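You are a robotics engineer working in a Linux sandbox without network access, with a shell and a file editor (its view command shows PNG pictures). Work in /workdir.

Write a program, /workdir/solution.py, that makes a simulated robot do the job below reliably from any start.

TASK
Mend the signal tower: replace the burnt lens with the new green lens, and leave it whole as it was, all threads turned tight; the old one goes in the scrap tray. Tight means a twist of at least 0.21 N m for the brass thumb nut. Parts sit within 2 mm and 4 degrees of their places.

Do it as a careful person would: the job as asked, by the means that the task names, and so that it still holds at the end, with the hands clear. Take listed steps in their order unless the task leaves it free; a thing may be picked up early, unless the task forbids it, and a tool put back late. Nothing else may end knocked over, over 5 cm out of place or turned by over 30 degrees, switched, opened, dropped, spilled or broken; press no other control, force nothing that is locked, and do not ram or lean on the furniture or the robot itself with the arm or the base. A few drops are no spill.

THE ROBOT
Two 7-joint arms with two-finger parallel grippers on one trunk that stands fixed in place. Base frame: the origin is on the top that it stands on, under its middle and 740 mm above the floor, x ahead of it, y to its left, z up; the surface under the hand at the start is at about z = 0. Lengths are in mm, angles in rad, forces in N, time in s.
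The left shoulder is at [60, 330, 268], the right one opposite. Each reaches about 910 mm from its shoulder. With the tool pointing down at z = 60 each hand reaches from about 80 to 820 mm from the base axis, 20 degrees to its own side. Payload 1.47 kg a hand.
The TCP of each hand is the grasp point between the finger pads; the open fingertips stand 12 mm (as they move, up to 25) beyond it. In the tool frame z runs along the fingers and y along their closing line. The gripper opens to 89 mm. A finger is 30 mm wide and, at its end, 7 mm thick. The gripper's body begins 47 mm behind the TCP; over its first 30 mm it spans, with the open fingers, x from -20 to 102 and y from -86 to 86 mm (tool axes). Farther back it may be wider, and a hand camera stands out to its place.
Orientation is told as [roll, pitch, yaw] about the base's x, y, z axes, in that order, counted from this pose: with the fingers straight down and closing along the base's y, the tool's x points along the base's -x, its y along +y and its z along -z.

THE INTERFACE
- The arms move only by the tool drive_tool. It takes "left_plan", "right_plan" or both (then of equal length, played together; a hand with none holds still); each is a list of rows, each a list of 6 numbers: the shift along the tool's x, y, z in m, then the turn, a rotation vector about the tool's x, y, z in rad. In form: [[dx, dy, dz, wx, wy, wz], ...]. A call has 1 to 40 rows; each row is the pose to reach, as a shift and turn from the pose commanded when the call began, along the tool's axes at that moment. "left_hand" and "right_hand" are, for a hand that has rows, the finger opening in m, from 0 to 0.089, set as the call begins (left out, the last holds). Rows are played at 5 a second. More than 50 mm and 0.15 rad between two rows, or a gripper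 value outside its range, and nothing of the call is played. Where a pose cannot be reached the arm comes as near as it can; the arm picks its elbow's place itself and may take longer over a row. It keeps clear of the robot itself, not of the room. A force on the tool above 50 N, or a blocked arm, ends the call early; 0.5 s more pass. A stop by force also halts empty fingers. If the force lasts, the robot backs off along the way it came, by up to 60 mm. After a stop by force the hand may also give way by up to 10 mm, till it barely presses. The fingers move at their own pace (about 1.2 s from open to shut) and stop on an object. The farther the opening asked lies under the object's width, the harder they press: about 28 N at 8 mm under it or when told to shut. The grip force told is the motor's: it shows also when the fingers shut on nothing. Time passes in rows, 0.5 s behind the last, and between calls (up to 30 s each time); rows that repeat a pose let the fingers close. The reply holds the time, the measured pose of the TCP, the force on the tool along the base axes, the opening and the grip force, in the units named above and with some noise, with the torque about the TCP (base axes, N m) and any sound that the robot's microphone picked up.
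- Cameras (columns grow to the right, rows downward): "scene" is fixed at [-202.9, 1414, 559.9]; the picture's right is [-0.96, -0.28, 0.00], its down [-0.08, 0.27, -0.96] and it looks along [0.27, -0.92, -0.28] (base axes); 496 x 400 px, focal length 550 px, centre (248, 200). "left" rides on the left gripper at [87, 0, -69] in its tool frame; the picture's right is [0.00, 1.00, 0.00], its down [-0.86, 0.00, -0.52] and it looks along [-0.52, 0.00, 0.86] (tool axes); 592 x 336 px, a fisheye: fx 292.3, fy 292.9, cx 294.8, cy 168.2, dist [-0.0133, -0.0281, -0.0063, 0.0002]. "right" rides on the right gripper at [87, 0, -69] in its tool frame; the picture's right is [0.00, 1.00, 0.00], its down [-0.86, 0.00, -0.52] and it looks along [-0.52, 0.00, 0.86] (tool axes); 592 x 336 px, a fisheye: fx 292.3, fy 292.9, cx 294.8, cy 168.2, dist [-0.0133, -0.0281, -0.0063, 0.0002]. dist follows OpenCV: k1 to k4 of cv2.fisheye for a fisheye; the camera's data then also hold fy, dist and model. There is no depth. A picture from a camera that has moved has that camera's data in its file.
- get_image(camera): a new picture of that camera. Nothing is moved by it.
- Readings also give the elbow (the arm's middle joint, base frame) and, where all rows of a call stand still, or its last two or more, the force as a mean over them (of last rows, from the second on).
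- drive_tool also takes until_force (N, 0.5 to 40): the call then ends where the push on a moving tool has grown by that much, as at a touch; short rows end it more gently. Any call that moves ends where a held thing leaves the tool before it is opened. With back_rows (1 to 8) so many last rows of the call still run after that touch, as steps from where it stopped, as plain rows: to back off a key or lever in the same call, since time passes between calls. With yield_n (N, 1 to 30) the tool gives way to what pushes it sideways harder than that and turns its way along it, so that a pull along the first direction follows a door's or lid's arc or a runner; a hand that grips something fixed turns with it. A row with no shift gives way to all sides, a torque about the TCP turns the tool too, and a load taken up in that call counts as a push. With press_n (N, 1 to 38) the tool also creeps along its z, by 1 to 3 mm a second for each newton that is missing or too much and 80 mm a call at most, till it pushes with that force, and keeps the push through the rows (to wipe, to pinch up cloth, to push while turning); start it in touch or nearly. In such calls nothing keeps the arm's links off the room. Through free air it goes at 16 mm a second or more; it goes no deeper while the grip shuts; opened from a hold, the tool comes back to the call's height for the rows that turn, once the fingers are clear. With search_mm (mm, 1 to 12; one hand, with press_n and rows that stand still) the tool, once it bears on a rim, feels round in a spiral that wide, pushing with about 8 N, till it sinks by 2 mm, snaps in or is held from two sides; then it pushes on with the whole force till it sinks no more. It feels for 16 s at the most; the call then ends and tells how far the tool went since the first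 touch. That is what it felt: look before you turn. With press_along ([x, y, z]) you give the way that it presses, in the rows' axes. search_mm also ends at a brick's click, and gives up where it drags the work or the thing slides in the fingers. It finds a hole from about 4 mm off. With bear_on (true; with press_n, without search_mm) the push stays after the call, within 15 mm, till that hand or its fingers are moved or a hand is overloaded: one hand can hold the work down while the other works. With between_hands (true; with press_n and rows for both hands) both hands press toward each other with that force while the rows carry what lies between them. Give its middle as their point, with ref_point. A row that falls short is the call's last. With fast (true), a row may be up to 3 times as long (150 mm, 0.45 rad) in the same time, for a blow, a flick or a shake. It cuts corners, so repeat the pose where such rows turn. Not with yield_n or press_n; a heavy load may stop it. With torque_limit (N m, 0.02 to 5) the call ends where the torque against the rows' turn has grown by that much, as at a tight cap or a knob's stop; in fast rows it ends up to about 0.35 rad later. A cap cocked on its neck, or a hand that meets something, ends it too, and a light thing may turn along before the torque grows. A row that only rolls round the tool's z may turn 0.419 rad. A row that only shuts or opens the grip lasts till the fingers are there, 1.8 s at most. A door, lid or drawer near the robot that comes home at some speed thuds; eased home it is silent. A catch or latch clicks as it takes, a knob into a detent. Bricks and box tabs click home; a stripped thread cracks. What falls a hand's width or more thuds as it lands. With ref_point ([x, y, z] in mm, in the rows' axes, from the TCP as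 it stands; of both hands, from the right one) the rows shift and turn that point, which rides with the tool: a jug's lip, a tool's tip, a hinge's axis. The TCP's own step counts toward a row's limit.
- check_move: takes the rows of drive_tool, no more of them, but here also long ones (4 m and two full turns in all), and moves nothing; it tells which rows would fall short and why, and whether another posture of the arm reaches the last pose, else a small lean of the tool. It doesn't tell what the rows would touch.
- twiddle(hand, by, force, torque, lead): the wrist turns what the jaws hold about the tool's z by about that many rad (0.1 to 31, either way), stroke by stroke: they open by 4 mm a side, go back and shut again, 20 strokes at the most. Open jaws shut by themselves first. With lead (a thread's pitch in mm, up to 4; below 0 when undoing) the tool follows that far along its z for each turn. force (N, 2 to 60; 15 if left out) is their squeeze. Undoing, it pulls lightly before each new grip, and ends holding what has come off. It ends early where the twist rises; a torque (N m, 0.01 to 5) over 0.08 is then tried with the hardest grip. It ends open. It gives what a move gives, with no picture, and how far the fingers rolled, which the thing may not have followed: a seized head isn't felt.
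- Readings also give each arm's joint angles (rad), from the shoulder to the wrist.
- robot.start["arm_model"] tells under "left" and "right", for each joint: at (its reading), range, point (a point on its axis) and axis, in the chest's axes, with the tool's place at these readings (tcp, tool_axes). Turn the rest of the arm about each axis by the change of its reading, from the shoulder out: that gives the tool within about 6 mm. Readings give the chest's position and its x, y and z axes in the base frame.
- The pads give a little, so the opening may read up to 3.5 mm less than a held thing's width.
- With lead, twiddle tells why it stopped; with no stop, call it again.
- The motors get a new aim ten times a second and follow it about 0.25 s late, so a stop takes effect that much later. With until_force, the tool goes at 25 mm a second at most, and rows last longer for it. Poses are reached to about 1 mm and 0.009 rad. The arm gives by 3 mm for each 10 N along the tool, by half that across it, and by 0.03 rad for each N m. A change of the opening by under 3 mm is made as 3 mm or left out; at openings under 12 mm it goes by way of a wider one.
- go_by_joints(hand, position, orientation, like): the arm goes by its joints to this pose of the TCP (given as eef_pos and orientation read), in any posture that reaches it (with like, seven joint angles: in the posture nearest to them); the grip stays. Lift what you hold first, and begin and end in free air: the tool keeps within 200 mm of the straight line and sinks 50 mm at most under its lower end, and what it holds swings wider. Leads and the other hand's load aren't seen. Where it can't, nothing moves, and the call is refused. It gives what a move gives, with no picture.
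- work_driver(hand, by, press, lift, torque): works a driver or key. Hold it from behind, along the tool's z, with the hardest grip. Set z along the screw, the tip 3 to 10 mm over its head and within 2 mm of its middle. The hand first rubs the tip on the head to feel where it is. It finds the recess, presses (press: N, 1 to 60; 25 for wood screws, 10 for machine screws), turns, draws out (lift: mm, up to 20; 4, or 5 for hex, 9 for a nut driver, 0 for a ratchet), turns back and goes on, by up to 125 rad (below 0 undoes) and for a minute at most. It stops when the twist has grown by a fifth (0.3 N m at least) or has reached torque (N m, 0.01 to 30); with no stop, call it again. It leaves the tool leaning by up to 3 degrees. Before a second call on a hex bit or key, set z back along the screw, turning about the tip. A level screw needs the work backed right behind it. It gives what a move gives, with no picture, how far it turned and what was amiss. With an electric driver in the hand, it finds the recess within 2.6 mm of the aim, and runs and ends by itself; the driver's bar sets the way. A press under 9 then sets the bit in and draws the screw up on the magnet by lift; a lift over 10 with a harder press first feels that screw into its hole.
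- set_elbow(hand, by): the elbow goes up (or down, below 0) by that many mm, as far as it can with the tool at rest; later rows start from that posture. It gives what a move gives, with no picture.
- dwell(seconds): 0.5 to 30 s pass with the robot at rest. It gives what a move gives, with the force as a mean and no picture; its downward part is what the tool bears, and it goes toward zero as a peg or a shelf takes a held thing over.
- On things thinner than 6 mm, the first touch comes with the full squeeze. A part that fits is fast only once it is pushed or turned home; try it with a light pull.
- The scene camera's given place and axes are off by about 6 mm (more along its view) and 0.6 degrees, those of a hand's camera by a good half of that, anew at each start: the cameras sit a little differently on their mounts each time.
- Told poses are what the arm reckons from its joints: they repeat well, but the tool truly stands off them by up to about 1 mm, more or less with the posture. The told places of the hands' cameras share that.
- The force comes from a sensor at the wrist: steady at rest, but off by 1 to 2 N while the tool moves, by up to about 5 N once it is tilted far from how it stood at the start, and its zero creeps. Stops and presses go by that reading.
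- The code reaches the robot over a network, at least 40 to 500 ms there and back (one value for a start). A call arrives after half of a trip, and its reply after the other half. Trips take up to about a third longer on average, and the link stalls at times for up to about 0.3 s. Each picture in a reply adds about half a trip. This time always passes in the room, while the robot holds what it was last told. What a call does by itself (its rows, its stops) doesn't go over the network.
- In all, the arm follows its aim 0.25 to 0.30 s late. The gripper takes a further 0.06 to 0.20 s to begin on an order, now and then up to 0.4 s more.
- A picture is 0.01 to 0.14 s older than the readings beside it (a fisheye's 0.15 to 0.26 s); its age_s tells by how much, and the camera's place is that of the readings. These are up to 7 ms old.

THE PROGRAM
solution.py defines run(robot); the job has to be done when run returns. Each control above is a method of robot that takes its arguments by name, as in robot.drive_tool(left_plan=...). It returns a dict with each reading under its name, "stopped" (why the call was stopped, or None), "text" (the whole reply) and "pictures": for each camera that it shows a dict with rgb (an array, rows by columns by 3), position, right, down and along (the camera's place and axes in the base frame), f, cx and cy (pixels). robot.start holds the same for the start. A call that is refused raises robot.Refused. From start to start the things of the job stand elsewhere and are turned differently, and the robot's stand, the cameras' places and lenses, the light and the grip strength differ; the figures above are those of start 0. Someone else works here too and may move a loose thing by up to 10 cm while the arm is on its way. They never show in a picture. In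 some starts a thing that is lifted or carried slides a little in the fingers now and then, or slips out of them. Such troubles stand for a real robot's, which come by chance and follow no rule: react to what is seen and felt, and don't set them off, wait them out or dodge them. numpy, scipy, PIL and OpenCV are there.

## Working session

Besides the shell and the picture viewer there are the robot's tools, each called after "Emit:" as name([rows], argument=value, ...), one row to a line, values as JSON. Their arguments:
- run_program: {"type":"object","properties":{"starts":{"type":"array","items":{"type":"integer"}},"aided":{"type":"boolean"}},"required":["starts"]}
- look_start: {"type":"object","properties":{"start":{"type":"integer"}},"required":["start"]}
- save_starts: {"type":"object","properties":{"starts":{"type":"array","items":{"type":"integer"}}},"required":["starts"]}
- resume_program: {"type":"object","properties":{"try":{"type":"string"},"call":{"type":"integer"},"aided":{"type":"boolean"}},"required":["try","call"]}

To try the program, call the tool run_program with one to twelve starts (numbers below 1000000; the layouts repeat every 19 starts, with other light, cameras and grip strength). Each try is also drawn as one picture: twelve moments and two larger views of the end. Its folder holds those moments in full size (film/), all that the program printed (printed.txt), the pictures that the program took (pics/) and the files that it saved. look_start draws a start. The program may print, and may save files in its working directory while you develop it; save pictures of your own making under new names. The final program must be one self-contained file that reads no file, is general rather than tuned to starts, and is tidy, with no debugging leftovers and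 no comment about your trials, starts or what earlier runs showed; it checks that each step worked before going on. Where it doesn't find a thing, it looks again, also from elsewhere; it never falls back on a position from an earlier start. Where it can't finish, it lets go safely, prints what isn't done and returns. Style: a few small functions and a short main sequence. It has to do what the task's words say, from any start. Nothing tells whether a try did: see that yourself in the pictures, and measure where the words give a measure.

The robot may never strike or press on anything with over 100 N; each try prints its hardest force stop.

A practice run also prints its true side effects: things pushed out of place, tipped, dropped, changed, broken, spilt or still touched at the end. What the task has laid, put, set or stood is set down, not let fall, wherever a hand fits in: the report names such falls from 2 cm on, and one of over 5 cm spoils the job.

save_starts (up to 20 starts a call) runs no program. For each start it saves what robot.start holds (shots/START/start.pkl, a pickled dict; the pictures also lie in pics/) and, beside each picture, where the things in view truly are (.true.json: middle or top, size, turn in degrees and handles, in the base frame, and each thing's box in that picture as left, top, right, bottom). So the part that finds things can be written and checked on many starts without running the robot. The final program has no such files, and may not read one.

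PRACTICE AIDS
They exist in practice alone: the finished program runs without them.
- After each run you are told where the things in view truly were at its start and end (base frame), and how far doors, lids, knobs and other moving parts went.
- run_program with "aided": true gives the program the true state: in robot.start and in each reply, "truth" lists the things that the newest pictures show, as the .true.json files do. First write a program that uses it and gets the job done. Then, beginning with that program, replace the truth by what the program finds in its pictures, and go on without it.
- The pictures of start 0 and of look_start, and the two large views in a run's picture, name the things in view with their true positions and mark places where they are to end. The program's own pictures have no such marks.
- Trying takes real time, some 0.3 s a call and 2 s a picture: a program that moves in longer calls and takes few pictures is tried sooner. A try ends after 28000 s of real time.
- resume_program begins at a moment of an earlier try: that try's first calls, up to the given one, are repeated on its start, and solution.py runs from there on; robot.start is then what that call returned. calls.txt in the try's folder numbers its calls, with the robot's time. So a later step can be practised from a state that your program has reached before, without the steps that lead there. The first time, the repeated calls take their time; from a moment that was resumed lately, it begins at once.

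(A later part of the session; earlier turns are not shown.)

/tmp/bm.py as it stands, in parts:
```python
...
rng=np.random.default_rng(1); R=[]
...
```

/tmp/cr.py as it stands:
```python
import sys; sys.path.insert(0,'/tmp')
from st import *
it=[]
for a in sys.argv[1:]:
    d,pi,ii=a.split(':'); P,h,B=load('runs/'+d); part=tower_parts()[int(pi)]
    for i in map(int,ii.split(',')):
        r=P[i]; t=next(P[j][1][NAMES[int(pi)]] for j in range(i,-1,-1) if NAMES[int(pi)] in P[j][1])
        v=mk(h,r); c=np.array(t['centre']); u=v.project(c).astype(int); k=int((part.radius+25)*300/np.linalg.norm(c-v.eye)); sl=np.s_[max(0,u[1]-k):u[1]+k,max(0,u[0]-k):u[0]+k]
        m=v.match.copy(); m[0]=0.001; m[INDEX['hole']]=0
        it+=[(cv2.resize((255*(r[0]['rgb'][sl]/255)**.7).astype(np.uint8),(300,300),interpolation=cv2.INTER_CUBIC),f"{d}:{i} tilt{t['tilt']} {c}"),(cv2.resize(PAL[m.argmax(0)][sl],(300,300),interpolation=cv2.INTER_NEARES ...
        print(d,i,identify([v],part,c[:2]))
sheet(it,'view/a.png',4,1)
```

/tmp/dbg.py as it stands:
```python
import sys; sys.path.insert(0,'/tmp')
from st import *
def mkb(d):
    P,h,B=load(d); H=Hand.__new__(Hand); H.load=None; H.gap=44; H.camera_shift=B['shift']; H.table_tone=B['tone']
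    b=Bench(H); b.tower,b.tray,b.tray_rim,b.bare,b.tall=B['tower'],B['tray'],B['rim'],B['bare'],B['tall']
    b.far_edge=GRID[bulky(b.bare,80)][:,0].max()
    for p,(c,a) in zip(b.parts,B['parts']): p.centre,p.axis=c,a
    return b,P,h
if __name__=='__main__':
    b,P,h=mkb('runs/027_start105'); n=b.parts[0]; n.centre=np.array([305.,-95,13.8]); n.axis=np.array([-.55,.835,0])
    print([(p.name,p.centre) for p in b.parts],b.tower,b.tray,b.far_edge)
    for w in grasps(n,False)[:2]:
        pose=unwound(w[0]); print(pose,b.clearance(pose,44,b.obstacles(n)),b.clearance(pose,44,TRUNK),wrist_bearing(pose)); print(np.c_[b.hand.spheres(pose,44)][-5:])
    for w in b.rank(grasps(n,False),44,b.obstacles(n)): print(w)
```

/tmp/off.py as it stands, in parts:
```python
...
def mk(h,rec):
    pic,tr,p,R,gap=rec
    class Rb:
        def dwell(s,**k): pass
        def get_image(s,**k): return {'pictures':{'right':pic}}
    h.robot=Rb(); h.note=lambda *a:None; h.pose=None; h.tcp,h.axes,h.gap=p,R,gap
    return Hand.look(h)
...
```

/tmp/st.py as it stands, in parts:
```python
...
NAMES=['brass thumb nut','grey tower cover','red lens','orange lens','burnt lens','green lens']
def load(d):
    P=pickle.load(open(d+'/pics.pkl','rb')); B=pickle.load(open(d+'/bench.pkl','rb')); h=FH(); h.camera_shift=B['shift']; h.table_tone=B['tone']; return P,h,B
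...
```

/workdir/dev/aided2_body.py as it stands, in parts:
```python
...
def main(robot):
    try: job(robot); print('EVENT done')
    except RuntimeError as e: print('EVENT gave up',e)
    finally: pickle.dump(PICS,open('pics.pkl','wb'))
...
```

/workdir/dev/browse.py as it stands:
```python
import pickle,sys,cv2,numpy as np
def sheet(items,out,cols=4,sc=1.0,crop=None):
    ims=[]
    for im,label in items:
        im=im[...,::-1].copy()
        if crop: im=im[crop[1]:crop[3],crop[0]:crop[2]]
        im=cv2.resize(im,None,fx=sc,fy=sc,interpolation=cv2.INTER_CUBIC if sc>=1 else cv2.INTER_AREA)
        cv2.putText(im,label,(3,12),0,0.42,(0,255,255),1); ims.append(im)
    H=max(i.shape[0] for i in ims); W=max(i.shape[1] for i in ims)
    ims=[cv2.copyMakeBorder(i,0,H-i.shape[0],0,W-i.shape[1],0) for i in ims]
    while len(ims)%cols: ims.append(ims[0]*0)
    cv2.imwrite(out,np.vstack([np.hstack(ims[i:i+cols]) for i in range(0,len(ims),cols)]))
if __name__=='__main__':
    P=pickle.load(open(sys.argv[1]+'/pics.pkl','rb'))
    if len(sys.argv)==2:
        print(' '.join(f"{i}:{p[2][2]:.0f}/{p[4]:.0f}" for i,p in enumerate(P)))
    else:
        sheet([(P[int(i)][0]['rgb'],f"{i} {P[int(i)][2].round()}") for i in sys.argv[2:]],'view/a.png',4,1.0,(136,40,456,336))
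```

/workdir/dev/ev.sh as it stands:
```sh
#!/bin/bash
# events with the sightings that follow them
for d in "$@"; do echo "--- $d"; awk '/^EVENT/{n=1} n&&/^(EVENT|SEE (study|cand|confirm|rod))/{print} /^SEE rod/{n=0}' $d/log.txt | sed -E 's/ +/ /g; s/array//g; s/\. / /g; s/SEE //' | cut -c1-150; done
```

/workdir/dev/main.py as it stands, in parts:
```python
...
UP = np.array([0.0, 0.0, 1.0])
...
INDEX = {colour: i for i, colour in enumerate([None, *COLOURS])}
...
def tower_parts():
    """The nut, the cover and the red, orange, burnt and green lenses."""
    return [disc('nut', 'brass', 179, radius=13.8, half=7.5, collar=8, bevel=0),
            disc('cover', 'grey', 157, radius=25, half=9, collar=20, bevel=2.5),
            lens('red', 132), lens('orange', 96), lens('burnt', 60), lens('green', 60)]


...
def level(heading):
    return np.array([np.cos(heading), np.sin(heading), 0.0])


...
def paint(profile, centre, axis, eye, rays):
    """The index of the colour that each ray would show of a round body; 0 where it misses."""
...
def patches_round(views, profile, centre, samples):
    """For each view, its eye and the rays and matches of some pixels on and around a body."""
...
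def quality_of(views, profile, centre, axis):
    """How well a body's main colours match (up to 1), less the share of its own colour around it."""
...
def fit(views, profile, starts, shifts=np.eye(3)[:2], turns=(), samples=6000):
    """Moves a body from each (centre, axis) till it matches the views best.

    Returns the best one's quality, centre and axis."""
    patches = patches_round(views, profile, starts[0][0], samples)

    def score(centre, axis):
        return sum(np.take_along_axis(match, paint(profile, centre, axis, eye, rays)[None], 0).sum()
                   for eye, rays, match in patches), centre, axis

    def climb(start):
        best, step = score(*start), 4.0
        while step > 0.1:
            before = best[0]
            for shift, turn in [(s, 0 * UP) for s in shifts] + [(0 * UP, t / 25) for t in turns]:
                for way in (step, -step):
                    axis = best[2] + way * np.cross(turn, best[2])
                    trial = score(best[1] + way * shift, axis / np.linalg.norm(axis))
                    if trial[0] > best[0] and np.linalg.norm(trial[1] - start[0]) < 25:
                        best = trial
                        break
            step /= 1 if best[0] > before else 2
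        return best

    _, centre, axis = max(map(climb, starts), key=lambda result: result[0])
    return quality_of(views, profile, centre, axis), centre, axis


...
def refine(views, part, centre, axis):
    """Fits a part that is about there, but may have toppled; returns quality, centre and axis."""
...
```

Emit:
run_program(starts=[1001,1003,1004,1006,1007,1009,1010,1011,1012,1014,1015,1017])

```text
start 1001: the program ran to its end; ended at 969 s after 376 calls; force stops 0; side effects: none; picture: runs/043_start1001/film.png
truly, at the start (base frame, mm): green lens middle [17.0, -124.0, 20.0], turned 142.0 degrees; orange lens middle [185.0, 100.0, 96.0], turned -90.0 degrees; red lens middle [185.0, 100.0, 132.0], turned -90.0 degrees; grey tower cover middle [185.0, 100.0, 157.0], turned -90.0 degrees; brass thumb nut middle [185.0, 100.0, 173.0], turned -90.0 degrees; burnt lens middle [185.0, 100.0, 60.0], turned -90.0 degrees; scrap tray top [205.0, -82.0, 4.0], turned 145.0 degrees; leaflet middle [353.0, 469.0, 133.0], turned -95.0 degrees
truly, at the end (base frame, mm): green lens middle [185.0, 100.0, 60.0], turned 64.0 degrees; orange lens middle [185.0, 100.0, 96.0], turned -74.0 degrees; red lens middle [185.0, 99.0, 132.0], turned -90.0 degrees; grey tower cover middle [185.0, 100.0, 157.0], turned -90.0 degrees; brass thumb nut middle [185.0, 100.0, 173.0], turned 62.0 degrees; burnt lens middle [203.0, -82.0, 24.0], turned 0.0 degrees; scrap tray top [205.0, -82.0, 4.0], turned 145.0 degrees; scrap tray middle [205.0, -82.0, 18.0], turned 145.0 degrees; leaflet middle [353.0, 469.0, 133.0], turned -95.0 degrees
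The nut: it slipped out of the fingers; trying again.
The tower is mended.

start 1003: the program ran to its end; ended at 953 s after 321 calls; force stops 0; side effects: none; picture: runs/043_start1003/film.png
truly, at the start (base frame, mm): green lens middle [21.0, -117.0, 20.0], turned -63.0 degrees; orange lens middle [135.0, 150.0, 96.0], turned -90.0 degrees; red lens middle [135.0, 150.0, 132.0], turned -90.0 degrees; grey tower cover middle [135.0, 150.0, 157.0], turned -90.0 degrees; brass thumb nut middle [135.0, 150.0, 173.0], turned -90.0 degrees; burnt lens middle [135.0, 150.0, 60.0], turned -90.0 degrees; scrap tray top [154.0, -5.0, 4.0], turned 160.0 degrees; leaflet middle [332.0, 444.0, 133.0], turned -89.0 degrees
truly, at the end (base frame, mm): green lens middle [135.0, 150.0, 60.0], turned -130.0 degrees; orange lens middle [136.0, 150.0, 96.0], turned -90.0 degrees; red lens middle [135.0, 151.0, 132.0], turned -91.0 degrees; grey tower cover middle [136.0, 150.0, 157.0], turned -89.0 degrees; brass thumb nut middle [135.0, 150.0, 173.0], turned 43.0 degrees; burnt lens middle [153.0, -7.0, 24.0], turned 11.0 degrees; scrap tray top [154.0, -5.0, 4.0], turned 160.0 degrees; scrap tray middle [154.0, -5.0, 18.0], turned 160.0 degrees; leaflet middle [332.0, 444.0, 133.0], turned -89.0 degrees
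The tower is mended.

start 1004: the program ran to its end; ended at 879 s after 345 calls; force stops 0; side effects: none; picture: runs/043_start1004/film.png
truly, at the start (base frame, mm): green lens middle [12.0, -203.0, 20.0], turned 42.0 degrees; orange lens middle [185.0, 100.0, 96.0], turned -90.0 degrees; red lens middle [185.0, 100.0, 132.0], turned -90.0 degrees; grey tower cover middle [185.0, 100.0, 157.0], turned -90.0 degrees; brass thumb nut middle [185.0, 100.0, 173.0], turned -90.0 degrees; burnt lens middle [185.0, 100.0, 60.0], turned -90.0 degrees; scrap tray top [211.0, -114.0, 4.0], turned -85.0 degrees
truly, at the end (base frame, mm): green lens middle [185.0, 101.0, 60.0], turned -82.0 degrees; orange lens middle [185.0, 101.0, 96.0], turned -80.0 degrees; red lens middle [185.0, 101.0, 132.0], turned -91.0 degrees; grey tower cover middle [186.0, 100.0, 157.0], turned -90.0 degrees; brass thumb nut middle [185.0, 100.0, 173.0], turned 20.0 degrees; burnt lens middle [212.0, -112.0, 24.0], turned -57.0 degrees; scrap tray top [211.0, -114.0, 4.0], turned -85.0 degrees; leaflet middle [301.0, 451.0, 133.0], turned -90.0 degrees; scrap tray middle [211.0, -114.0, 18.0], turned -85.0 degrees
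The tower is mended.

start 1006: the program ran to its end; ended at 1050 s after 429 calls; force stops 0; side effects: none; picture: runs/043_start1006/film.png
truly, at the start (base frame, mm): green lens middle [3.0, 150.0, 20.0], turned -91.0 degrees; orange lens middle [185.0, 200.0, 96.0], turned -90.0 degrees; red lens middle [185.0, 200.0, 132.0], turned -90.0 degrees; grey tower cover middle [185.0, 200.0, 157.0], turned -90.0 degrees; brass thumb nut middle [185.0, 200.0, 173.0], turned -90.0 degrees; burnt lens middle [185.0, 200.0, 60.0], turned -90.0 degrees; scrap tray top [132.0, -49.0, 4.0], turned -96.0 degrees; leaflet middle [339.0, 535.0, 133.0], turned -84.0 degrees
truly, at the end (base frame, mm): green lens middle [185.0, 200.0, 60.0], turned -102.0 degrees; orange lens middle [185.0, 201.0, 96.0], turned -90.0 degrees; red lens middle [185.0, 201.0, 132.0], turned -90.0 degrees; grey tower cover middle [186.0, 200.0, 157.0], turned -90.0 degrees; brass thumb nut middle [185.0, 200.0, 173.0], turned -12.0 degrees; burnt lens middle [129.0, -49.0, 24.0], turned -67.0 degrees; scrap tray top [132.0, -49.0, 4.0], turned -96.0 degrees; leaflet middle [339.0, 535.0, 133.0], turned -84.0 degrees; scrap tray middle [132.0, -49.0, 18.0], turned -96.0 degrees
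The burnt lens: it is not where it was; trying again.
The burnt lens: it is not where it was; trying again.
The tower is mended.

start 1007: the program ran to its end; ended at 917 s after 341 calls; force stops 0; side effects: none; picture: runs/043_start1007/film.png
truly, at the start (base frame, mm): green lens middle [60.0, 106.0, 20.0], turned -24.0 degrees; orange lens middle [185.0, 150.0, 96.0], turned -90.0 degrees; red lens middle [185.0, 150.0, 132.0], turned -90.0 degrees; grey tower cover middle [185.0, 150.0, 157.0], turned -90.0 degrees; brass thumb nut middle [185.0, 150.0, 173.0], turned -90.0 degrees; burnt lens middle [185.0, 150.0, 60.0], turned -90.0 degrees; scrap tray top [274.0, -138.0, 4.0], turned -106.0 degrees; leaflet middle [425.0, 445.0, 133.0], turned -89.0 degrees
truly, at the end (base frame, mm): green lens middle [185.0, 149.0, 60.0], turned -7.0 degrees; orange lens middle [185.0, 150.0, 96.0], turned -90.0 degrees; red lens middle [185.0, 150.0, 132.0], turned -90.0 degrees; grey tower cover middle [184.0, 150.0, 157.0], turned -95.0 degrees; brass thumb nut middle [185.0, 150.0, 173.0], turned 20.0 degrees; burnt lens middle [273.0, -140.0, 24.0], turned -78.0 degrees; scrap tray top [274.0, -138.0, 4.0], turned -106.0 degrees; leaflet middle [425.0, 445.0, 133.0], turned -89.0 degrees; scrap tray middle [274.0, -138.0, 18.0], turned -106.0 degrees
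The tower is mended.

start 1009: the program ran to its end; ended at 1067 s after 335 calls; force stops 0; side effects: none; picture: runs/043_start1009/film.png
truly, at the start (base frame, mm): green lens middle [297.0, 184.0, 20.0], turned 64.0 degrees; orange lens middle [185.0, 200.0, 96.0], turned -90.0 degrees; red lens middle [185.0, 200.0, 132.0], turned -90.0 degrees; grey tower cover middle [185.0, 200.0, 157.0], turned -90.0 degrees; brass thumb nut middle [185.0, 200.0, 173.0], turned -90.0 degrees; burnt lens middle [185.0, 200.0, 60.0], turned -90.0 degrees; scrap tray top [169.0, -38.0, 4.0], turned -80.0 degrees; leaflet middle [351.0, 520.0, 133.0], turned -73.0 degrees; scrap tray middle [169.0, -38.0, 18.0], turned -80.0 degrees
truly, at the end (base frame, mm): green lens middle [185.0, 201.0, 60.0], turned 64.0 degrees; orange lens middle [185.0, 200.0, 96.0], turned -90.0 degrees; red lens middle [185.0, 199.0, 132.0], turned -90.0 degrees; grey tower cover middle [185.0, 200.0, 157.0], turned -90.0 degrees; brass thumb nut middle [185.0, 200.0, 173.0], turned -15.0 degrees; burnt lens middle [168.0, -38.0, 24.0], turned -23.0 degrees; scrap tray top [169.0, -38.0, 4.0], turned -80.0 degrees; leaflet middle [351.0, 520.0, 133.0], turned -73.0 degrees; scrap tray middle [169.0, -38.0, 18.0], turned -80.0 degrees
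The tower is mended.

start 1010: the program ran to its end; ended at 985 s after 377 calls; force stops 0; side effects: none; picture: runs/043_start1010/film.png
truly, at the start (base frame, mm): green lens middle [37.0, -175.0, 20.0], turned 98.0 degrees; orange lens middle [185.0, 0.0, 96.0], turned -90.0 degrees; red lens middle [185.0, 0.0, 132.0], turned -90.0 degrees; grey tower cover middle [185.0, 0.0, 157.0], turned -90.0 degrees; brass thumb nut middle [185.0, 0.0, 173.0], turned -90.0 degrees; burnt lens middle [185.0, 0.0, 60.0], turned -90.0 degrees; scrap tray top [251.0, -191.0, 4.0], turned -106.0 degrees; scrap tray middle [251.0, -191.0, 18.0], turned -106.0 degrees
truly, at the end (base frame, mm): green lens middle [185.0, 0.0, 60.0], turned -3.0 degrees; orange lens middle [186.0, 0.0, 96.0], turned -90.0 degrees; red lens middle [185.0, -1.0, 132.0], turned -91.0 degrees; grey tower cover middle [185.0, 0.0, 157.0], turned -90.0 degrees; brass thumb nut middle [185.0, 0.0, 173.0], turned 16.0 degrees; burnt lens middle [253.0, -193.0, 24.0], turned -79.0 degrees; scrap tray top [251.0, -191.0, 4.0], turned -106.0 degrees; scrap tray middle [251.0, -191.0, 18.0], turned -106.0 degrees; leaflet middle [335.0, 352.0, 133.0], turned -108.0 degrees
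The nut: the fingers did not close on it; trying again.
The tower is mended.

start 1011: the program ran to its end; ended at 918 s after 333 calls; force stops 0; side effects: none; picture: runs/043_start1011/film.png
truly, at the start (base frame, mm): green lens middle [25.0, -131.0, 20.0], turned -3.0 degrees; orange lens middle [185.0, 150.0, 96.0], turned -90.0 degrees; red lens middle [185.0, 150.0, 132.0], turned -90.0 degrees; grey tower cover middle [185.0, 150.0, 157.0], turned -90.0 degrees; brass thumb nut middle [185.0, 150.0, 173.0], turned -90.0 degrees; burnt lens middle [185.0, 150.0, 60.0], turned -90.0 degrees; scrap tray top [141.0, -1.0, 4.0], turned 90.0 degrees; leaflet middle [293.0, 468.0, 133.0], turned -88.0 degrees
truly, at the end (base frame, mm): green lens middle [185.0, 151.0, 60.0], turned -82.0 degrees; orange lens middle [184.0, 150.0, 96.0], turned -90.0 degrees; red lens middle [185.0, 151.0, 132.0], turned -90.0 degrees; grey tower cover middle [184.0, 150.0, 157.0], turned -90.0 degrees; brass thumb nut middle [185.0, 150.0, 173.0], turned 23.0 degrees; burnt lens middle [140.0, 1.0, 24.0], turned -34.0 degrees; scrap tray top [141.0, -1.0, 4.0], turned 90.0 degrees; scrap tray middle [141.0, -1.0, 18.0], turned 90.0 degrees; leaflet middle [293.0, 468.0, 133.0], turned -88.0 degrees
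The tower is mended.

start 1012: the program ran to its end; ended at 897 s after 348 calls; force stops 0; side effects: none; picture: runs/043_start1012/film.png
truly, at the start (base frame, mm): green lens middle [115.0, -215.0, 20.0], turned 28.0 degrees; orange lens middle [135.0, 50.0, 96.0], turned -90.0 degrees; red lens middle [135.0, 50.0, 132.0], turned -90.0 degrees; grey tower cover middle [135.0, 50.0, 157.0], turned -90.0 degrees; brass thumb nut middle [135.0, 50.0, 173.0], turned -90.0 degrees; burnt lens middle [135.0, 50.0, 60.0], turned -90.0 degrees; scrap tray top [212.0, -90.0, 4.0], turned -164.0 degrees; scrap tray middle [212.0, -90.0, 18.0], turned -164.0 degrees
truly, at the end (base frame, mm): green lens middle [135.0, 51.0, 60.0], turned -34.0 degrees; orange lens middle [135.0, 50.0, 96.0], turned -95.0 degrees; red lens middle [135.0, 50.0, 132.0], turned -89.0 degrees; grey tower cover middle [135.0, 50.0, 157.0], turned -90.0 degrees; brass thumb nut middle [135.0, 50.0, 173.0], turned -172.0 degrees; burnt lens middle [213.0, -89.0, 24.0], turned -90.0 degrees; scrap tray top [212.0, -90.0, 4.0], turned -164.0 degrees; scrap tray middle [212.0, -90.0, 18.0], turned -164.0 degrees; leaflet middle [306.0, 368.0, 133.0], turned -83.0 degrees
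The tower is mended.

start 1014: the program ran to its end; ended at 994 s after 372 calls; force stops 0; side effects: none; picture: runs/043_start1014/film.png
truly, at the start (base frame, mm): green lens middle [103.0, 136.0, 20.0], turned -165.0 degrees; orange lens middle [135.0, 50.0, 96.0], turned -90.0 degrees; red lens middle [135.0, 50.0, 132.0], turned -90.0 degrees; grey tower cover middle [135.0, 50.0, 157.0], turned -90.0 degrees; brass thumb nut middle [135.0, 50.0, 173.0], turned -90.0 degrees; burnt lens middle [135.0, 50.0, 60.0], turned -90.0 degrees; scrap tray top [48.0, -160.0, 4.0], turned 25.0 degrees; leaflet middle [321.0, 406.0, 133.0], turned -92.0 degrees
truly, at the end (base frame, mm): green lens middle [135.0, 50.0, 60.0], turned -97.0 degrees; orange lens middle [135.0, 50.0, 96.0], turned -92.0 degrees; red lens middle [136.0, 50.0, 132.0], turned -92.0 degrees; grey tower cover middle [136.0, 50.0, 157.0], turned -89.0 degrees; brass thumb nut middle [135.0, 50.0, 173.0], turned 25.0 degrees; burnt lens middle [45.0, -161.0, 24.0], turned 102.0 degrees; scrap tray top [48.0, -160.0, 4.0], turned 25.0 degrees; leaflet middle [321.0, 406.0, 133.0], turned -92.0 degrees; scrap tray middle [48.0, -160.0, 18.0], turned 25.0 degrees
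The tower is mended.

start 1015: the program ran to its end; ended at 1063 s after 336 calls; force stops 0; side effects: none; picture: runs/043_start1015/film.png
truly, at the start (base frame, mm): green lens middle [131.0, 72.0, 20.0], turned 105.0 degrees; orange lens middle [185.0, 200.0, 96.0], turned -90.0 degrees; red lens middle [185.0, 200.0, 132.0], turned -90.0 degrees; grey tower cover middle [185.0, 200.0, 157.0], turned -90.0 degrees; brass thumb nut middle [185.0, 200.0, 173.0], turned -90.0 degrees; burnt lens middle [185.0, 200.0, 60.0], turned -90.0 degrees; scrap tray top [152.0, -109.0, 4.0], turned -150.0 degrees
truly, at the end (base frame, mm): green lens middle [185.0, 200.0, 60.0], turned 82.0 degrees; orange lens middle [185.0, 200.0, 96.0], turned -91.0 degrees; red lens middle [185.0, 200.0, 132.0], turned -93.0 degrees; grey tower cover middle [185.0, 199.0, 157.0], turned -90.0 degrees; brass thumb nut middle [185.0, 200.0, 173.0], turned 85.0 degrees; burnt lens middle [151.0, -112.0, 24.0], turned -68.0 degrees; scrap tray top [152.0, -109.0, 4.0], turned -150.0 degrees; leaflet middle [361.0, 550.0, 133.0], turned -105.0 degrees; scrap tray middle [152.0, -109.0, 18.0], turned -150.0 degrees
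The tower is mended.

start 1017: the program ran to its end; ended at 1141 s after 454 calls; force stops 0; side effects: none; picture: runs/043_start1017/film.png
truly, at the start (base frame, mm): green lens middle [206.0, 24.0, 20.0], turned 42.0 degrees; orange lens middle [135.0, 150.0, 96.0], turned -90.0 degrees; red lens middle [135.0, 150.0, 132.0], turned -90.0 degrees; grey tower cover middle [135.0, 150.0, 157.0], turned -90.0 degrees; brass thumb nut middle [135.0, 150.0, 173.0], turned -90.0 degrees; burnt lens middle [135.0, 150.0, 60.0], turned -90.0 degrees; scrap tray top [43.0, -145.0, 4.0], turned -10.0 degrees; leaflet middle [315.0, 488.0, 133.0], turned -76.0 degrees
truly, at the end (base frame, mm): green lens middle [135.0, 151.0, 60.0], turned 59.0 degrees; orange lens middle [135.0, 151.0, 96.0], turned -90.0 degrees; red lens middle [135.0, 150.0, 132.0], turned -91.0 degrees; grey tower cover middle [134.0, 150.0, 157.0], turned -109.0 degrees; brass thumb nut middle [135.0, 150.0, 173.0], turned 26.0 degrees; burnt lens middle [42.0, -144.0, 24.0], turned 22.0 degrees; scrap tray top [43.0, -145.0, 4.0], turned -10.0 degrees; leaflet middle [315.0, 488.0, 133.0], turned -76.0 degrees; scrap tray middle [43.0, -145.0, 18.0], turned -10.0 degrees
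The cover: it slipped out of the fingers; trying again.
The green lens: it is not where it was; trying again.
The green lens: it slipped out of the fingers; trying again.
The tower is mended.
```

View /workdir/runs/043_start1017/film.png

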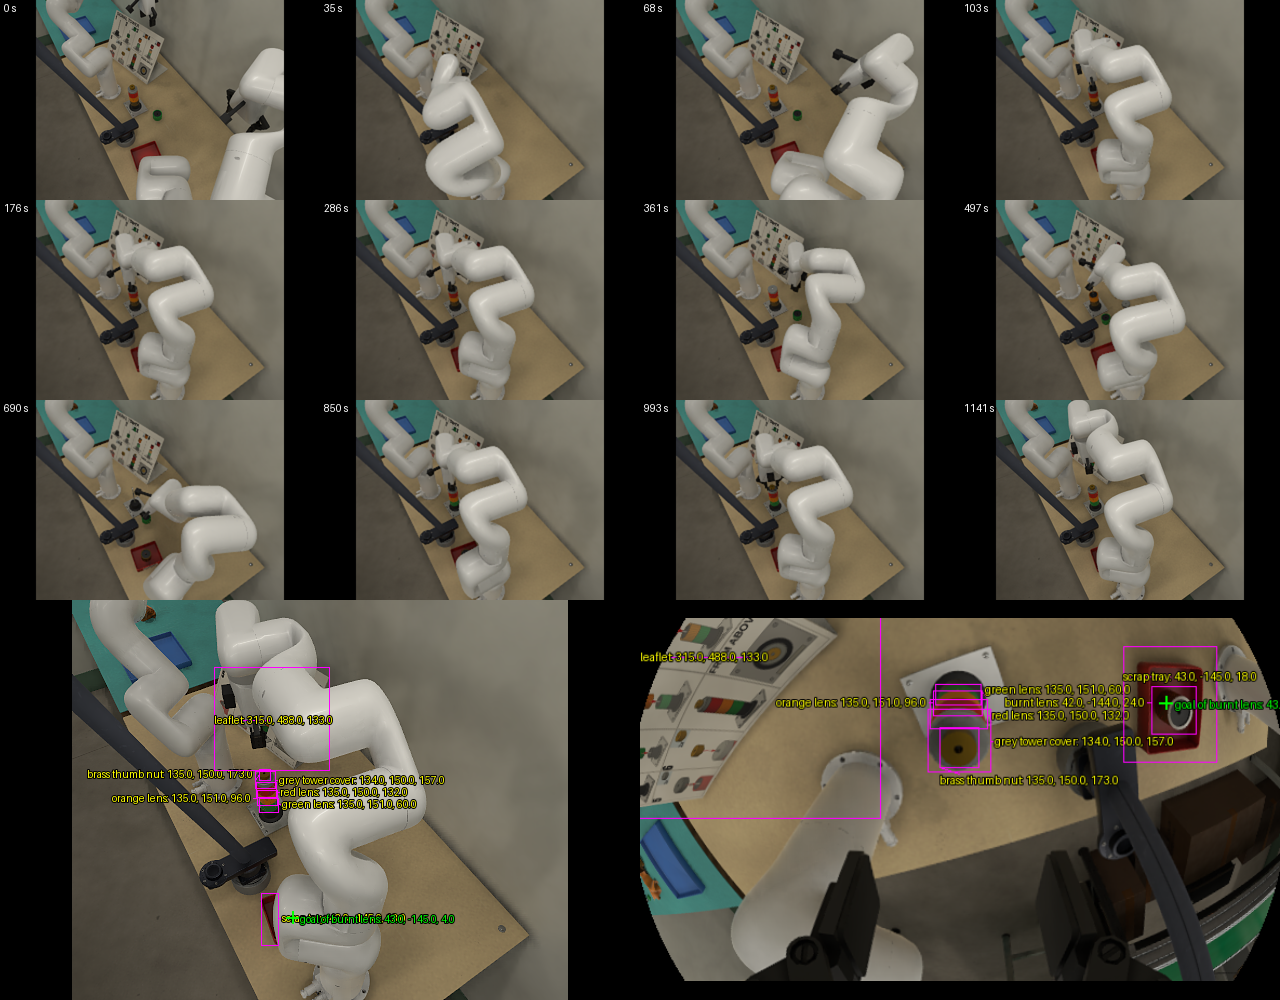

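```bash
cd /workdir; cat dev/main.py dev/trace.py > solution.py
```

```text
(no output)
```

Emit:
run_program(starts=[1006,1010], aided=true)

```text
start 1006: the program ran to its end; ended at 1104 s after 470 calls; force stops 0; side effects: none; picture: runs/044_start1006/film.png
truly, at the start (base frame, mm): green lens middle [3.0, 150.0, 20.0], turned -91.0 degrees; orange lens middle [185.0, 200.0, 96.0], turned -90.0 degrees; red lens middle [185.0, 200.0, 132.0], turned -90.0 degrees; grey tower cover middle [185.0, 200.0, 157.0], turned -90.0 degrees; brass thumb nut middle [185.0, 200.0, 173.0], turned -90.0 degrees; burnt lens middle [185.0, 200.0, 60.0], turned -90.0 degrees; scrap tray top [132.0, -49.0, 4.0], turned -96.0 degrees; leaflet middle [339.0, 535.0, 133.0], turned -84.0 degrees
truly, at the end (base frame, mm): green lens middle [184.0, 200.0, 60.0], turned -89.0 degrees; orange lens middle [184.0, 200.0, 96.0], turned -89.0 degrees; red lens middle [185.0, 200.0, 132.0], turned -78.0 degrees; grey tower cover middle [185.0, 201.0, 157.0], turned -91.0 degrees; brass thumb nut middle [185.0, 200.0, 173.0], turned 157.0 degrees; burnt lens middle [130.0, -49.0, 24.0], turned -68.0 degrees; scrap tray top [132.0, -49.0, 4.0], turned -96.0 degrees; leaflet middle [339.0, 535.0, 133.0], turned -84.0 degrees; scrap tray middle [132.0, -49.0, 18.0], turned -96.0 degrees
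The burnt lens: it is not where it was; trying again.
The green lens: the fingers met something; trying again.
The tower is mended.

start 1010: the program ran to its end; ended at 936 s after 336 calls; force stops 0; side effects: none; picture: runs/044_start1010/film.png
truly, at the start (base frame, mm): green lens middle [37.0, -175.0, 20.0], turned 98.0 degrees; orange lens middle [185.0, 0.0, 96.0], turned -90.0 degrees; red lens middle [185.0, 0.0, 132.0], turned -90.0 degrees; grey tower cover middle [185.0, 0.0, 157.0], turned -90.0 degrees; brass thumb nut middle [185.0, 0.0, 173.0], turned -90.0 degrees; burnt lens middle [185.0, 0.0, 60.0], turned -90.0 degrees; scrap tray top [251.0, -191.0, 4.0], turned -106.0 degrees; scrap tray middle [251.0, -191.0, 18.0], turned -106.0 degrees
truly, at the end (base frame, mm): green lens middle [185.0, 0.0, 60.0], turned -3.0 degrees; orange lens middle [186.0, 0.0, 96.0], turned -90.0 degrees; red lens middle [185.0, -1.0, 132.0], turned -91.0 degrees; grey tower cover middle [186.0, 0.0, 157.0], turned -90.0 degrees; brass thumb nut middle [185.0, 0.0, 173.0], turned 22.0 degrees; burnt lens middle [253.0, -192.0, 24.0], turned -79.0 degrees; scrap tray top [251.0, -191.0, 4.0], turned -106.0 degrees; scrap tray middle [251.0, -191.0, 18.0], turned -106.0 degrees; leaflet middle [335.0, 352.0, 133.0], turned -108.0 degrees
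The tower is mended.
```

```bash
cd /workdir; cp dev/main.py solution.py; dev/ev.sh runs/044_start1006 runs/044_start1010 | head -40; grep -h -A14 "== scrap" runs/04[24]*/log.txt runs/039*/log.txt | grep "SEE confirm" | sed -E 's/.*moved/moved/' | cut -c1-22 | tr '\n' ';'
```

```text
--- runs/044_start1006
EVENT confirm burnt lens it is not where it was
EVENT scrap burnt lens it is not where it was
cand burnt lens [([124., -50.]), ([409., 211.])]
study burnt lens 0.39 [128.12 -49.88 24 ] [0 0 1.] true [[129.0, -50.0, 24.0], 0]
study burnt lens 0.23 [396.12 191.75 20 ] [0 0 1.] true [[129.0, -50.0, 24.0], 0]
cand burnt lens [([127., -50.])]
study burnt lens 0.4 [128 -49.5 24 ] [0 0 1.] true [[129.0, -50.0, 24.0], 0]
confirm burnt lens [129 -50 24.] [0 0 1.] moved 1.1 q 0.43 err [0 0 0.] tilt 0
confirm burnt lens [129.41 -48.83 24.07] [0 0 1.] moved 0.3 q 0.44 err [-0.59 0.17 0.07] tilt 0
confirm green lens [ 3.38 150.12 20 ] [0 0 1.] moved 1.1 q 0.88 err [0.38 0.12 0 ] tilt 0
EVENT pick green lens the fingers met something
cand green lens [([ 56., 144.])]
study green lens 0.91 [ 58 145.75 20 ] [0 0 1.] true [[59.0, 146.0, 20.0], 0]
confirm green lens [ 58.5 145.38 20 ] [0 0 1.] moved 0.6 q 0.89 err [-0.5 -0.62 0 ] tilt 0
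rod green lens -0.9 was 1.6 q 0.71 [184.0, 200.0, 60.0]
--- runs/044_start1010
moved 1.1 q 0.52 err [;moved 1.2 q 0.5 err [0;moved 1.0 q 0.67 err [;moved 0.2 q 0.59 err [;moved 0.7 q 0.66 err [;moved 0.6 q 0.63 err [;moved 1.4 q 0.65 err [;moved 0.5 q 0.69 err [;moved 0.3 q 0.44 err [;moved 0.2 q 0.51 err [;moved 0.9 q 0.44 err [;moved 0.4 q 0.53 err [;moved 0.9 q 0.64 err [;moved 0.8 q 0.8 err [0;moved 0.2 q 0.53 err [;moved 0.9 q 0.86 err [;moved 0.9 q 0.8 err [-;moved 0.5 q 0.4 err [-;moved 0.6 q 0.56 err [;moved 0.9 q 0.86 err [;moved 1.2 q 0.51 err [;
```

```bash
cd /workdir; L=runs/044_start1006/log.txt; grep -B3 "EVENT confirm burnt" $L | cut -c1-120; a=$(grep -B1 "EVENT confirm burnt" $L | head -1 | awk '{print $3}'); b=$(grep -B1 "SEE confirm burnt" $L | grep pic | tail -1 | awk '{print $3}'); echo $a $b; python /tmp/cr.py 044_start1006:4:$a,$b
cat > /tmp/c6.py <<E
import sys; sys.path.insert(0,'/tmp')
from st import *
P,h,B=load('runs/044_start1006'); part=tower_parts()[4]
for i in ($a,$b):
    v=mk(h,P[i]); c=np.array([129.5,-49.5,24])
    for ax in (UP,-UP):
        q,cc,aa=fit([v],part.profile,[(c,ax)],turns=[UP]); pt=patches_round([v],part.profile,cc,6000); sh=paint(part.profile,cc,aa,*pt[0][:2]); m=pt[0][2]
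        print(i,ax,round(float(q),2),cc,{k:(int((sh==j).sum()),round(float(m[j,sh==j].mean()),2)) for k,j in INDEX.items() if j and (sh==j).any()},'score',np.take_along_axis(m,sh[None],0).sum().round())
E
python /tmp/c6.py
```

```text
#206 drive plan=1 hand=0.068 | [136.9 -55.5  39.1] [ 0.    0.52 -0.58] F [0.7, -0.3, -0.2] gap 68.1 q [ 0.6 -0.1  0.5  2
#207 drive plan=3 | [136.8 -56.6  98.9] [ 0.    0.52 -0.59] F [0.5, 0.0, -0.2] gap 68.1 q [ 0.6 -0.4  0.4  2.9  0.9  0.9
#209 pic 25
EVENT confirm burnt lens it is not where it was
25 38
044_start1006 25 (np.float32(-0.16023877), array([133.88, -53.  ,  20.  ]), array([ 0.,  0., -1.]))
044_start1006 38 (np.float32(0.49175432), array([130.25, -49.25,  20.  ]), array([0., 0., 1.]))
25 [0. 0. 1.] 0.43 [128.75 -50.25  24.  ] {'black': (1423, 0.96), 'burnt': (775, -0.09)} score 1293.0
25 [-0. -0. -1.] -0.18 [133.88 -52.75  24.  ] {'black': (2091, 0.64), 'burnt': (48, -1.0)} score 1294.0
38 [0. 0. 1.] 0.48 [129.5  -48.88  24.  ] {'black': (1421, 0.95), 'burnt': (801, -0.0)} score 1351.0
38 [-0. -0. -1.] -0.21 [133.5  -52.62  24.  ] {'black': (2082, 0.57), 'burnt': (39, -1.0)} score 1149.0
```

View /workdir/view/a.png

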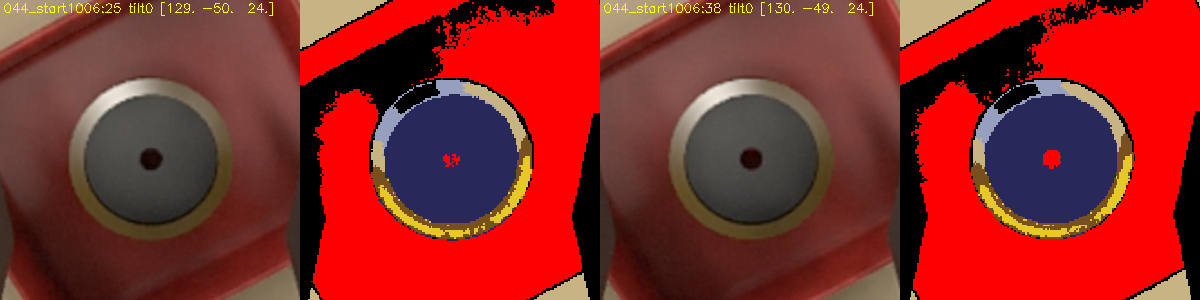

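```bash
cd /workdir; head -c 1500 /tmp/bm.py; echo; echo ...; head -c 900 /tmp/bm2.py; echo ...; head -c 900 /tmp/bm3.py
```

```text
import sys; sys.path.insert(0,'/tmp')
from st import *
import collections
rng=np.random.default_rng(1); R=[]
for d in sorted(glob.glob(sys.argv[1])):
    try: P,h,B=load(d)
    except Exception as e: continue
    parts=tower_parts(); done=collections.Counter()
    for i,r in enumerate(P):
        if r[2][2]>200: continue
        for k,nm in enumerate(NAMES):
            t=r[1].get(nm)
            if not t or 'centre' not in t: continue
            c=np.array(t['centre'])
            if c[2]>45 or np.linalg.norm((c-r[2])[:2])>45 or r[2][2]<60: continue
            key=(k,round(t['tilt']/90))
            if done[key]>=(4 if key[1] else 1): continue
            done[key]+=1
            v=mk(h,r); q,cc,a=identify([v],parts[k],c[:2]+rng.normal(0,7,2))
            fq=[round(float(identify([v],parts[j],c[:2])[0]),2) for j in range(6) if j!=k and (j,k) in ((0,4),(4,0),(0,3),(3,0),(3,4),(4,3),(2,3),(3,2),(1,4),(4,1),(1,5))]
            R.append((k,key[1],q,np.linalg.norm((cc-c)[:2]),max(fq,default=-1)))
            if key[1] or q<0.6 or max(fq,default=-1)>0.2 or abs(a[2])<.7: print(d[5:],i,nm,t['tilt'],c,'q %.2f'%q,cc-c,a,fq)
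R=np.array(R)
for k in range(6):
    for t in range(3):
        m=R[(R[:,0]==k)&(R[:,1]==t)]
        if len(m): print(NAMES[k],t,len(m),'q min %.2f med %.2f err max %.1f false max %.2f'%(m[:,2].min(),np.median(m[:,2]),m[:,3].max(),m[:,4].max()))

...
import sys; sys.path.insert(0,'/tmp')
from st import *
import re,collections
S=collections.defaultdict(list)
for d in sorted(glob.glob(sys.argv[1])):
    P,h,B=load(d); parts=tower_parts(); b=Bench(h); b.tower=B['tower']; last=None
    L=open(d+'/log.txt').read().split('\n')
    for l in L:
        m=re.match(r'#\d+ pic (\d+)',l)
        if m: last=int(m[1])
        if l.startswith('SEE cal'):
            H,pr=tower_top(b)
            for i in range(last-5,last+1):
                v=mk(h,P[i]); S['cal'].append(fit([v],pr,[(np.r_[b.tower,H],UP)],np.eye(3),samples=12000)[0])
            V=[mk(h,P[i]) for i in range(4)]
            F=[fit(V,pr,[(np.r_[xy,H],UP)]) for xy in blobs(colour_maps(V,'brass',H).mean(0),1,4)]
            for q,c,a in F: S['tower' if np.linalg.norm(c[:2]-b.tower)<10 else 'tower false'].append(q)
        m=re.match(r'SEE rod (\w+)',l)
        if m:
            k=['nut...
# far views: candidates for every part that lies on the table, against the truth
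import sys; sys.path.insert(0,'/tmp')
from dbg import *
import re
for d in sorted(glob.glob(sys.argv[1])):
    b,P,h=mkb(d); L=open(d+'/log.txt').read().split('\n'); last=0; n=0; seen=set()
    for l in L:
        m=re.match(r'#\d+ pic (\d+)',l)
        if m: last=int(m[1])
        if l.startswith('SEE tray'):
            V=[mk(h,P[i]) for i in range(last-3,last+1)]; K={}
            for i in range(last-3,last+1): K.update(P[i][1])
            for k,p in enumerate(b.parts):
                t=K.get(NAMES[k])
                if not t or t['centre'][2]>45 or (k,tuple(np.round(t['centre'],-1))) in seen: continue
                seen.add((k,tuple(np.round(t['centre'],-1))))
                for j,o in enumerate(b.parts): o.centre=None if j==k or NAMES[j] not in K else np.array(K[NAMES[j]]['centre'])
              
```

```bash
cd /workdir; cat > /tmp/bm4.py <<'E'
# confirm on every close picture: right place (should pass) and 60 mm off (should fail or find it)
import sys; sys.path.insert(0,'/tmp')
from st import *
import re,collections
R=collections.defaultdict(list); rng=np.random.default_rng(0)
for d in sorted(glob.glob('runs/03[129]_*')+glob.glob('runs/04[24]_*')):
    P,h,B=load(d); parts=tower_parts(); last=None
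    for l in open(d+'/log.txt'):
        m=re.match(r'#\d+ pic (\d+)',l)
        if m: last=int(m[1])
        m=re.match(r'(SEE|EVENT) confirm (\w+)',l)
        if m:
            k=['nut','cover','red','orange','burnt','green'].index(m[2]); t=P[last][1].get(NAMES[k])
            if not t or t['tilt']>5 or np.linalg.norm((np.array(t['centre'])-P[last][2])[:2])>30: continue
            if k!=4 and rng.random()>0.25: continue
            v=mk(h,P[last]); c=np.array(t['centre'],float); q,cc,a=refine([v],parts[k],c+np.r_[rng.normal(0,1,2),0],UP)
            q2,c2,_=refine([v],parts[k],c+70*level(rng.uniform(0,6.3)),UP)
            R[k].append((q,np.linalg.norm(cc-c),a[2],q2))
for k,r in sorted(R.items()):
    r=np.array(r); print(NAMES[k],len(r),'missed',int((r[:,0]<.05).sum()),'not up',int((r[:,2]<.9).sum()),'q min %.2f err max %.1f'%(r[:,0].min(),r[:,1].max()),'false',int((r[:,3]>.05).sum()))
E
(python /tmp/bm4.py > /tmp/b4_old.txt & python /tmp/bm.py 'runs/03[012]_*' > /tmp/b1_old.txt; wait; python /tmp/bm3.py 'runs/032_*' > /tmp/b3_old.txt)
python - <<'E'
s=open('dev/main.py').read()
a='''    _, centre, axis = max(map(climb, starts), key=lambda result: result[0])
    return quality_of(views, profile, centre, axis), centre, axis
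'''
b='''    ranked = sorted(map(climb, starts), key=lambda result: -result[0])
    fits = [(quality_of(views, profile, centre, axis), centre, axis) for _, centre, axis in ranked]
    return next((found for found in fits if found[0] > 0.15), fits[0])
'''
assert s.count(a)==1
s=s.replace(a,b).replace("Returns the best one's quality, centre and axis.","Returns the quality, centre and axis of the best one that is plausible.")
open('dev/main.py','w').write(s)
E
(python /tmp/bm4.py > /tmp/b4_new.txt & python /tmp/bm.py 'runs/03[012]_*' > /tmp/b1_new.txt; wait;  python /tmp/bm3.py 'runs/032_*' > /tmp/b3_new.txt)
cat /tmp/b4_old.txt; echo; cat /tmp/b4_new.txt; echo; diff <(grep "q min" /tmp/b1_old.txt) <(grep "q min" /tmp/b1_new.txt); diff /tmp/b3_old.txt /tmp/b3_new.txt | head -20; wc -l /tmp/b3_old.txt
```

```text
Still running in the background as job /tmp/bash_jobs.1000/f9ab2f56336d (pid 9217).
```

```bash
cat /tmp/bash_jobs.1000/f9ab2f56336d/stdout | cut -c1-170; tail -3 /tmp/bash_jobs.1000/f9ab2f56336d/stderr
```

```text
brass thumb nut 21 missed 0 not up 0 q min 0.84 err max 2.4 false 0
grey tower cover 19 missed 0 not up 0 q min 0.78 err max 2.6 false 2
red lens 16 missed 0 not up 0 q min 0.65 err max 3.8 false 0
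orange lens 17 missed 0 not up 0 q min 0.43 err max 3.1 false 0
burnt lens 48 missed 0 not up 0 q min 0.40 err max 2.1 false 0
green lens 6 missed 0 not up 0 q min 0.72 err max 1.5 false 0

brass thumb nut 21 missed 0 not up 0 q min 0.84 err max 2.4 false 0
grey tower cover 19 missed 0 not up 0 q min 0.78 err max 2.6 false 2
red lens 16 missed 0 not up 0 q min 0.65 err max 3.8 false 0
orange lens 17 missed 0 not up 0 q min 0.43 err max 3.1 false 0
burnt lens 48 missed 0 not up 0 q min 0.40 err max 2.1 false 0
green lens 6 missed 0 not up 0 q min 0.72 err max 1.5 false 0

9c9
< orange lens 0 23 q min 0.43 med 0.60 err max 2.8 false max 0.16
---
> orange lens 0 23 q min 0.43 med 0.60 err max 2.8 false max 0.44
11c11
< orange lens 2 7 q min 0.27 med 0.81 err max 5.6 false max 0.34
---
> orange lens 2 7 q min 0.27 med 0.81 err max 5.6 false max 0.40
3c3
< 032_start106 cover 0 [232.0, 112.0] [0.7, 0.95, 0.78, 0.77] [(0.6, [205.0, 243.0]), (0.28, [192.0, 146.0])]
---
> 032_start106 cover 0 [232.0, 112.0] [0.7, 0.95, 0.78, 0.77] [(0.6, [205.0, 243.0]), (0.28, [192.0, 146.0]), (0.25, [73.0, -278.0])]
15,17c15,17
< 032_start134 burnt lens 90 [266.0, -113.0] [0.52, 0.45, 0.04, 0.39] [(0.51, [382.0, 70.0])]
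< 032_start134 burnt lens 0 [407.0, -357.0] [0.03, 0.14] [(0.46, [381.0, 70.0])]
< 032_start134 burnt lens 0 [397.0, -326.0] [0.23, -0.07, 0.03] [(0.56, [381.0, 71.0]), (0.21, [413.0, -348.0])]
---
> 032_start134 burnt lens 90 [266.0, -113.0] [0.52, 0.45, 0.24, 0.39] [(0.51, [382.0, 70.0])]
> 032_start134 burnt lens 0 [407.0, -357.0] [0.15, 0.14] [(0.46, [381.0, 70.0])]
> 032_start134 burnt lens 0 [397.0, -326.0] [0.23, -0.07, 0.25] [(0.56, [381.0, 71.0]), (0.21, [413.0, -348.0])]
30,31c30,31
< 032_start139 cover 0 [297.0, 6.0] [0.91, 0.91, 0.9] [(0.54, [149.0, 39.0]), (0.31, [208.0, 38.0])]
< 032_start139 cover 0 [425.0, 12.0] [0.87, 0.89, 0.92] [(0.21, [84.0, 299.0])]
---
> 032_start139 cover 0 [297.0, 6.0] [0.91, 0.91, 0.9] [(0.54, [149.0, 39.0]), (0.31, [208.0, 38.0]), (0.3, [207.0, -49.0])]
> 032_start139 cover 0 [425.0, 12.0] [0.87, 0.89, 0.92] [(0.27, [206.0, -49.0]), (0.25, [97.0, -297.0]), (0.21, [84.0, 299.0])]
38c38
< 032_start147 cover 0 [350.0, 86.0] [0.88, 0.91] [(0.39, [210.0, 241.0]), (0.31, [204.0, 146.0]), (0.29, [159.0, 148.0])]
66 /tmp/b3_old.txt
```

```bash
cd /workdir; cp dev/main_043.py dev/main.py; cp dev/main.py solution.py; cmp solution.py runs/043_start1017/solution.py && echo same
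```

```text
same
```

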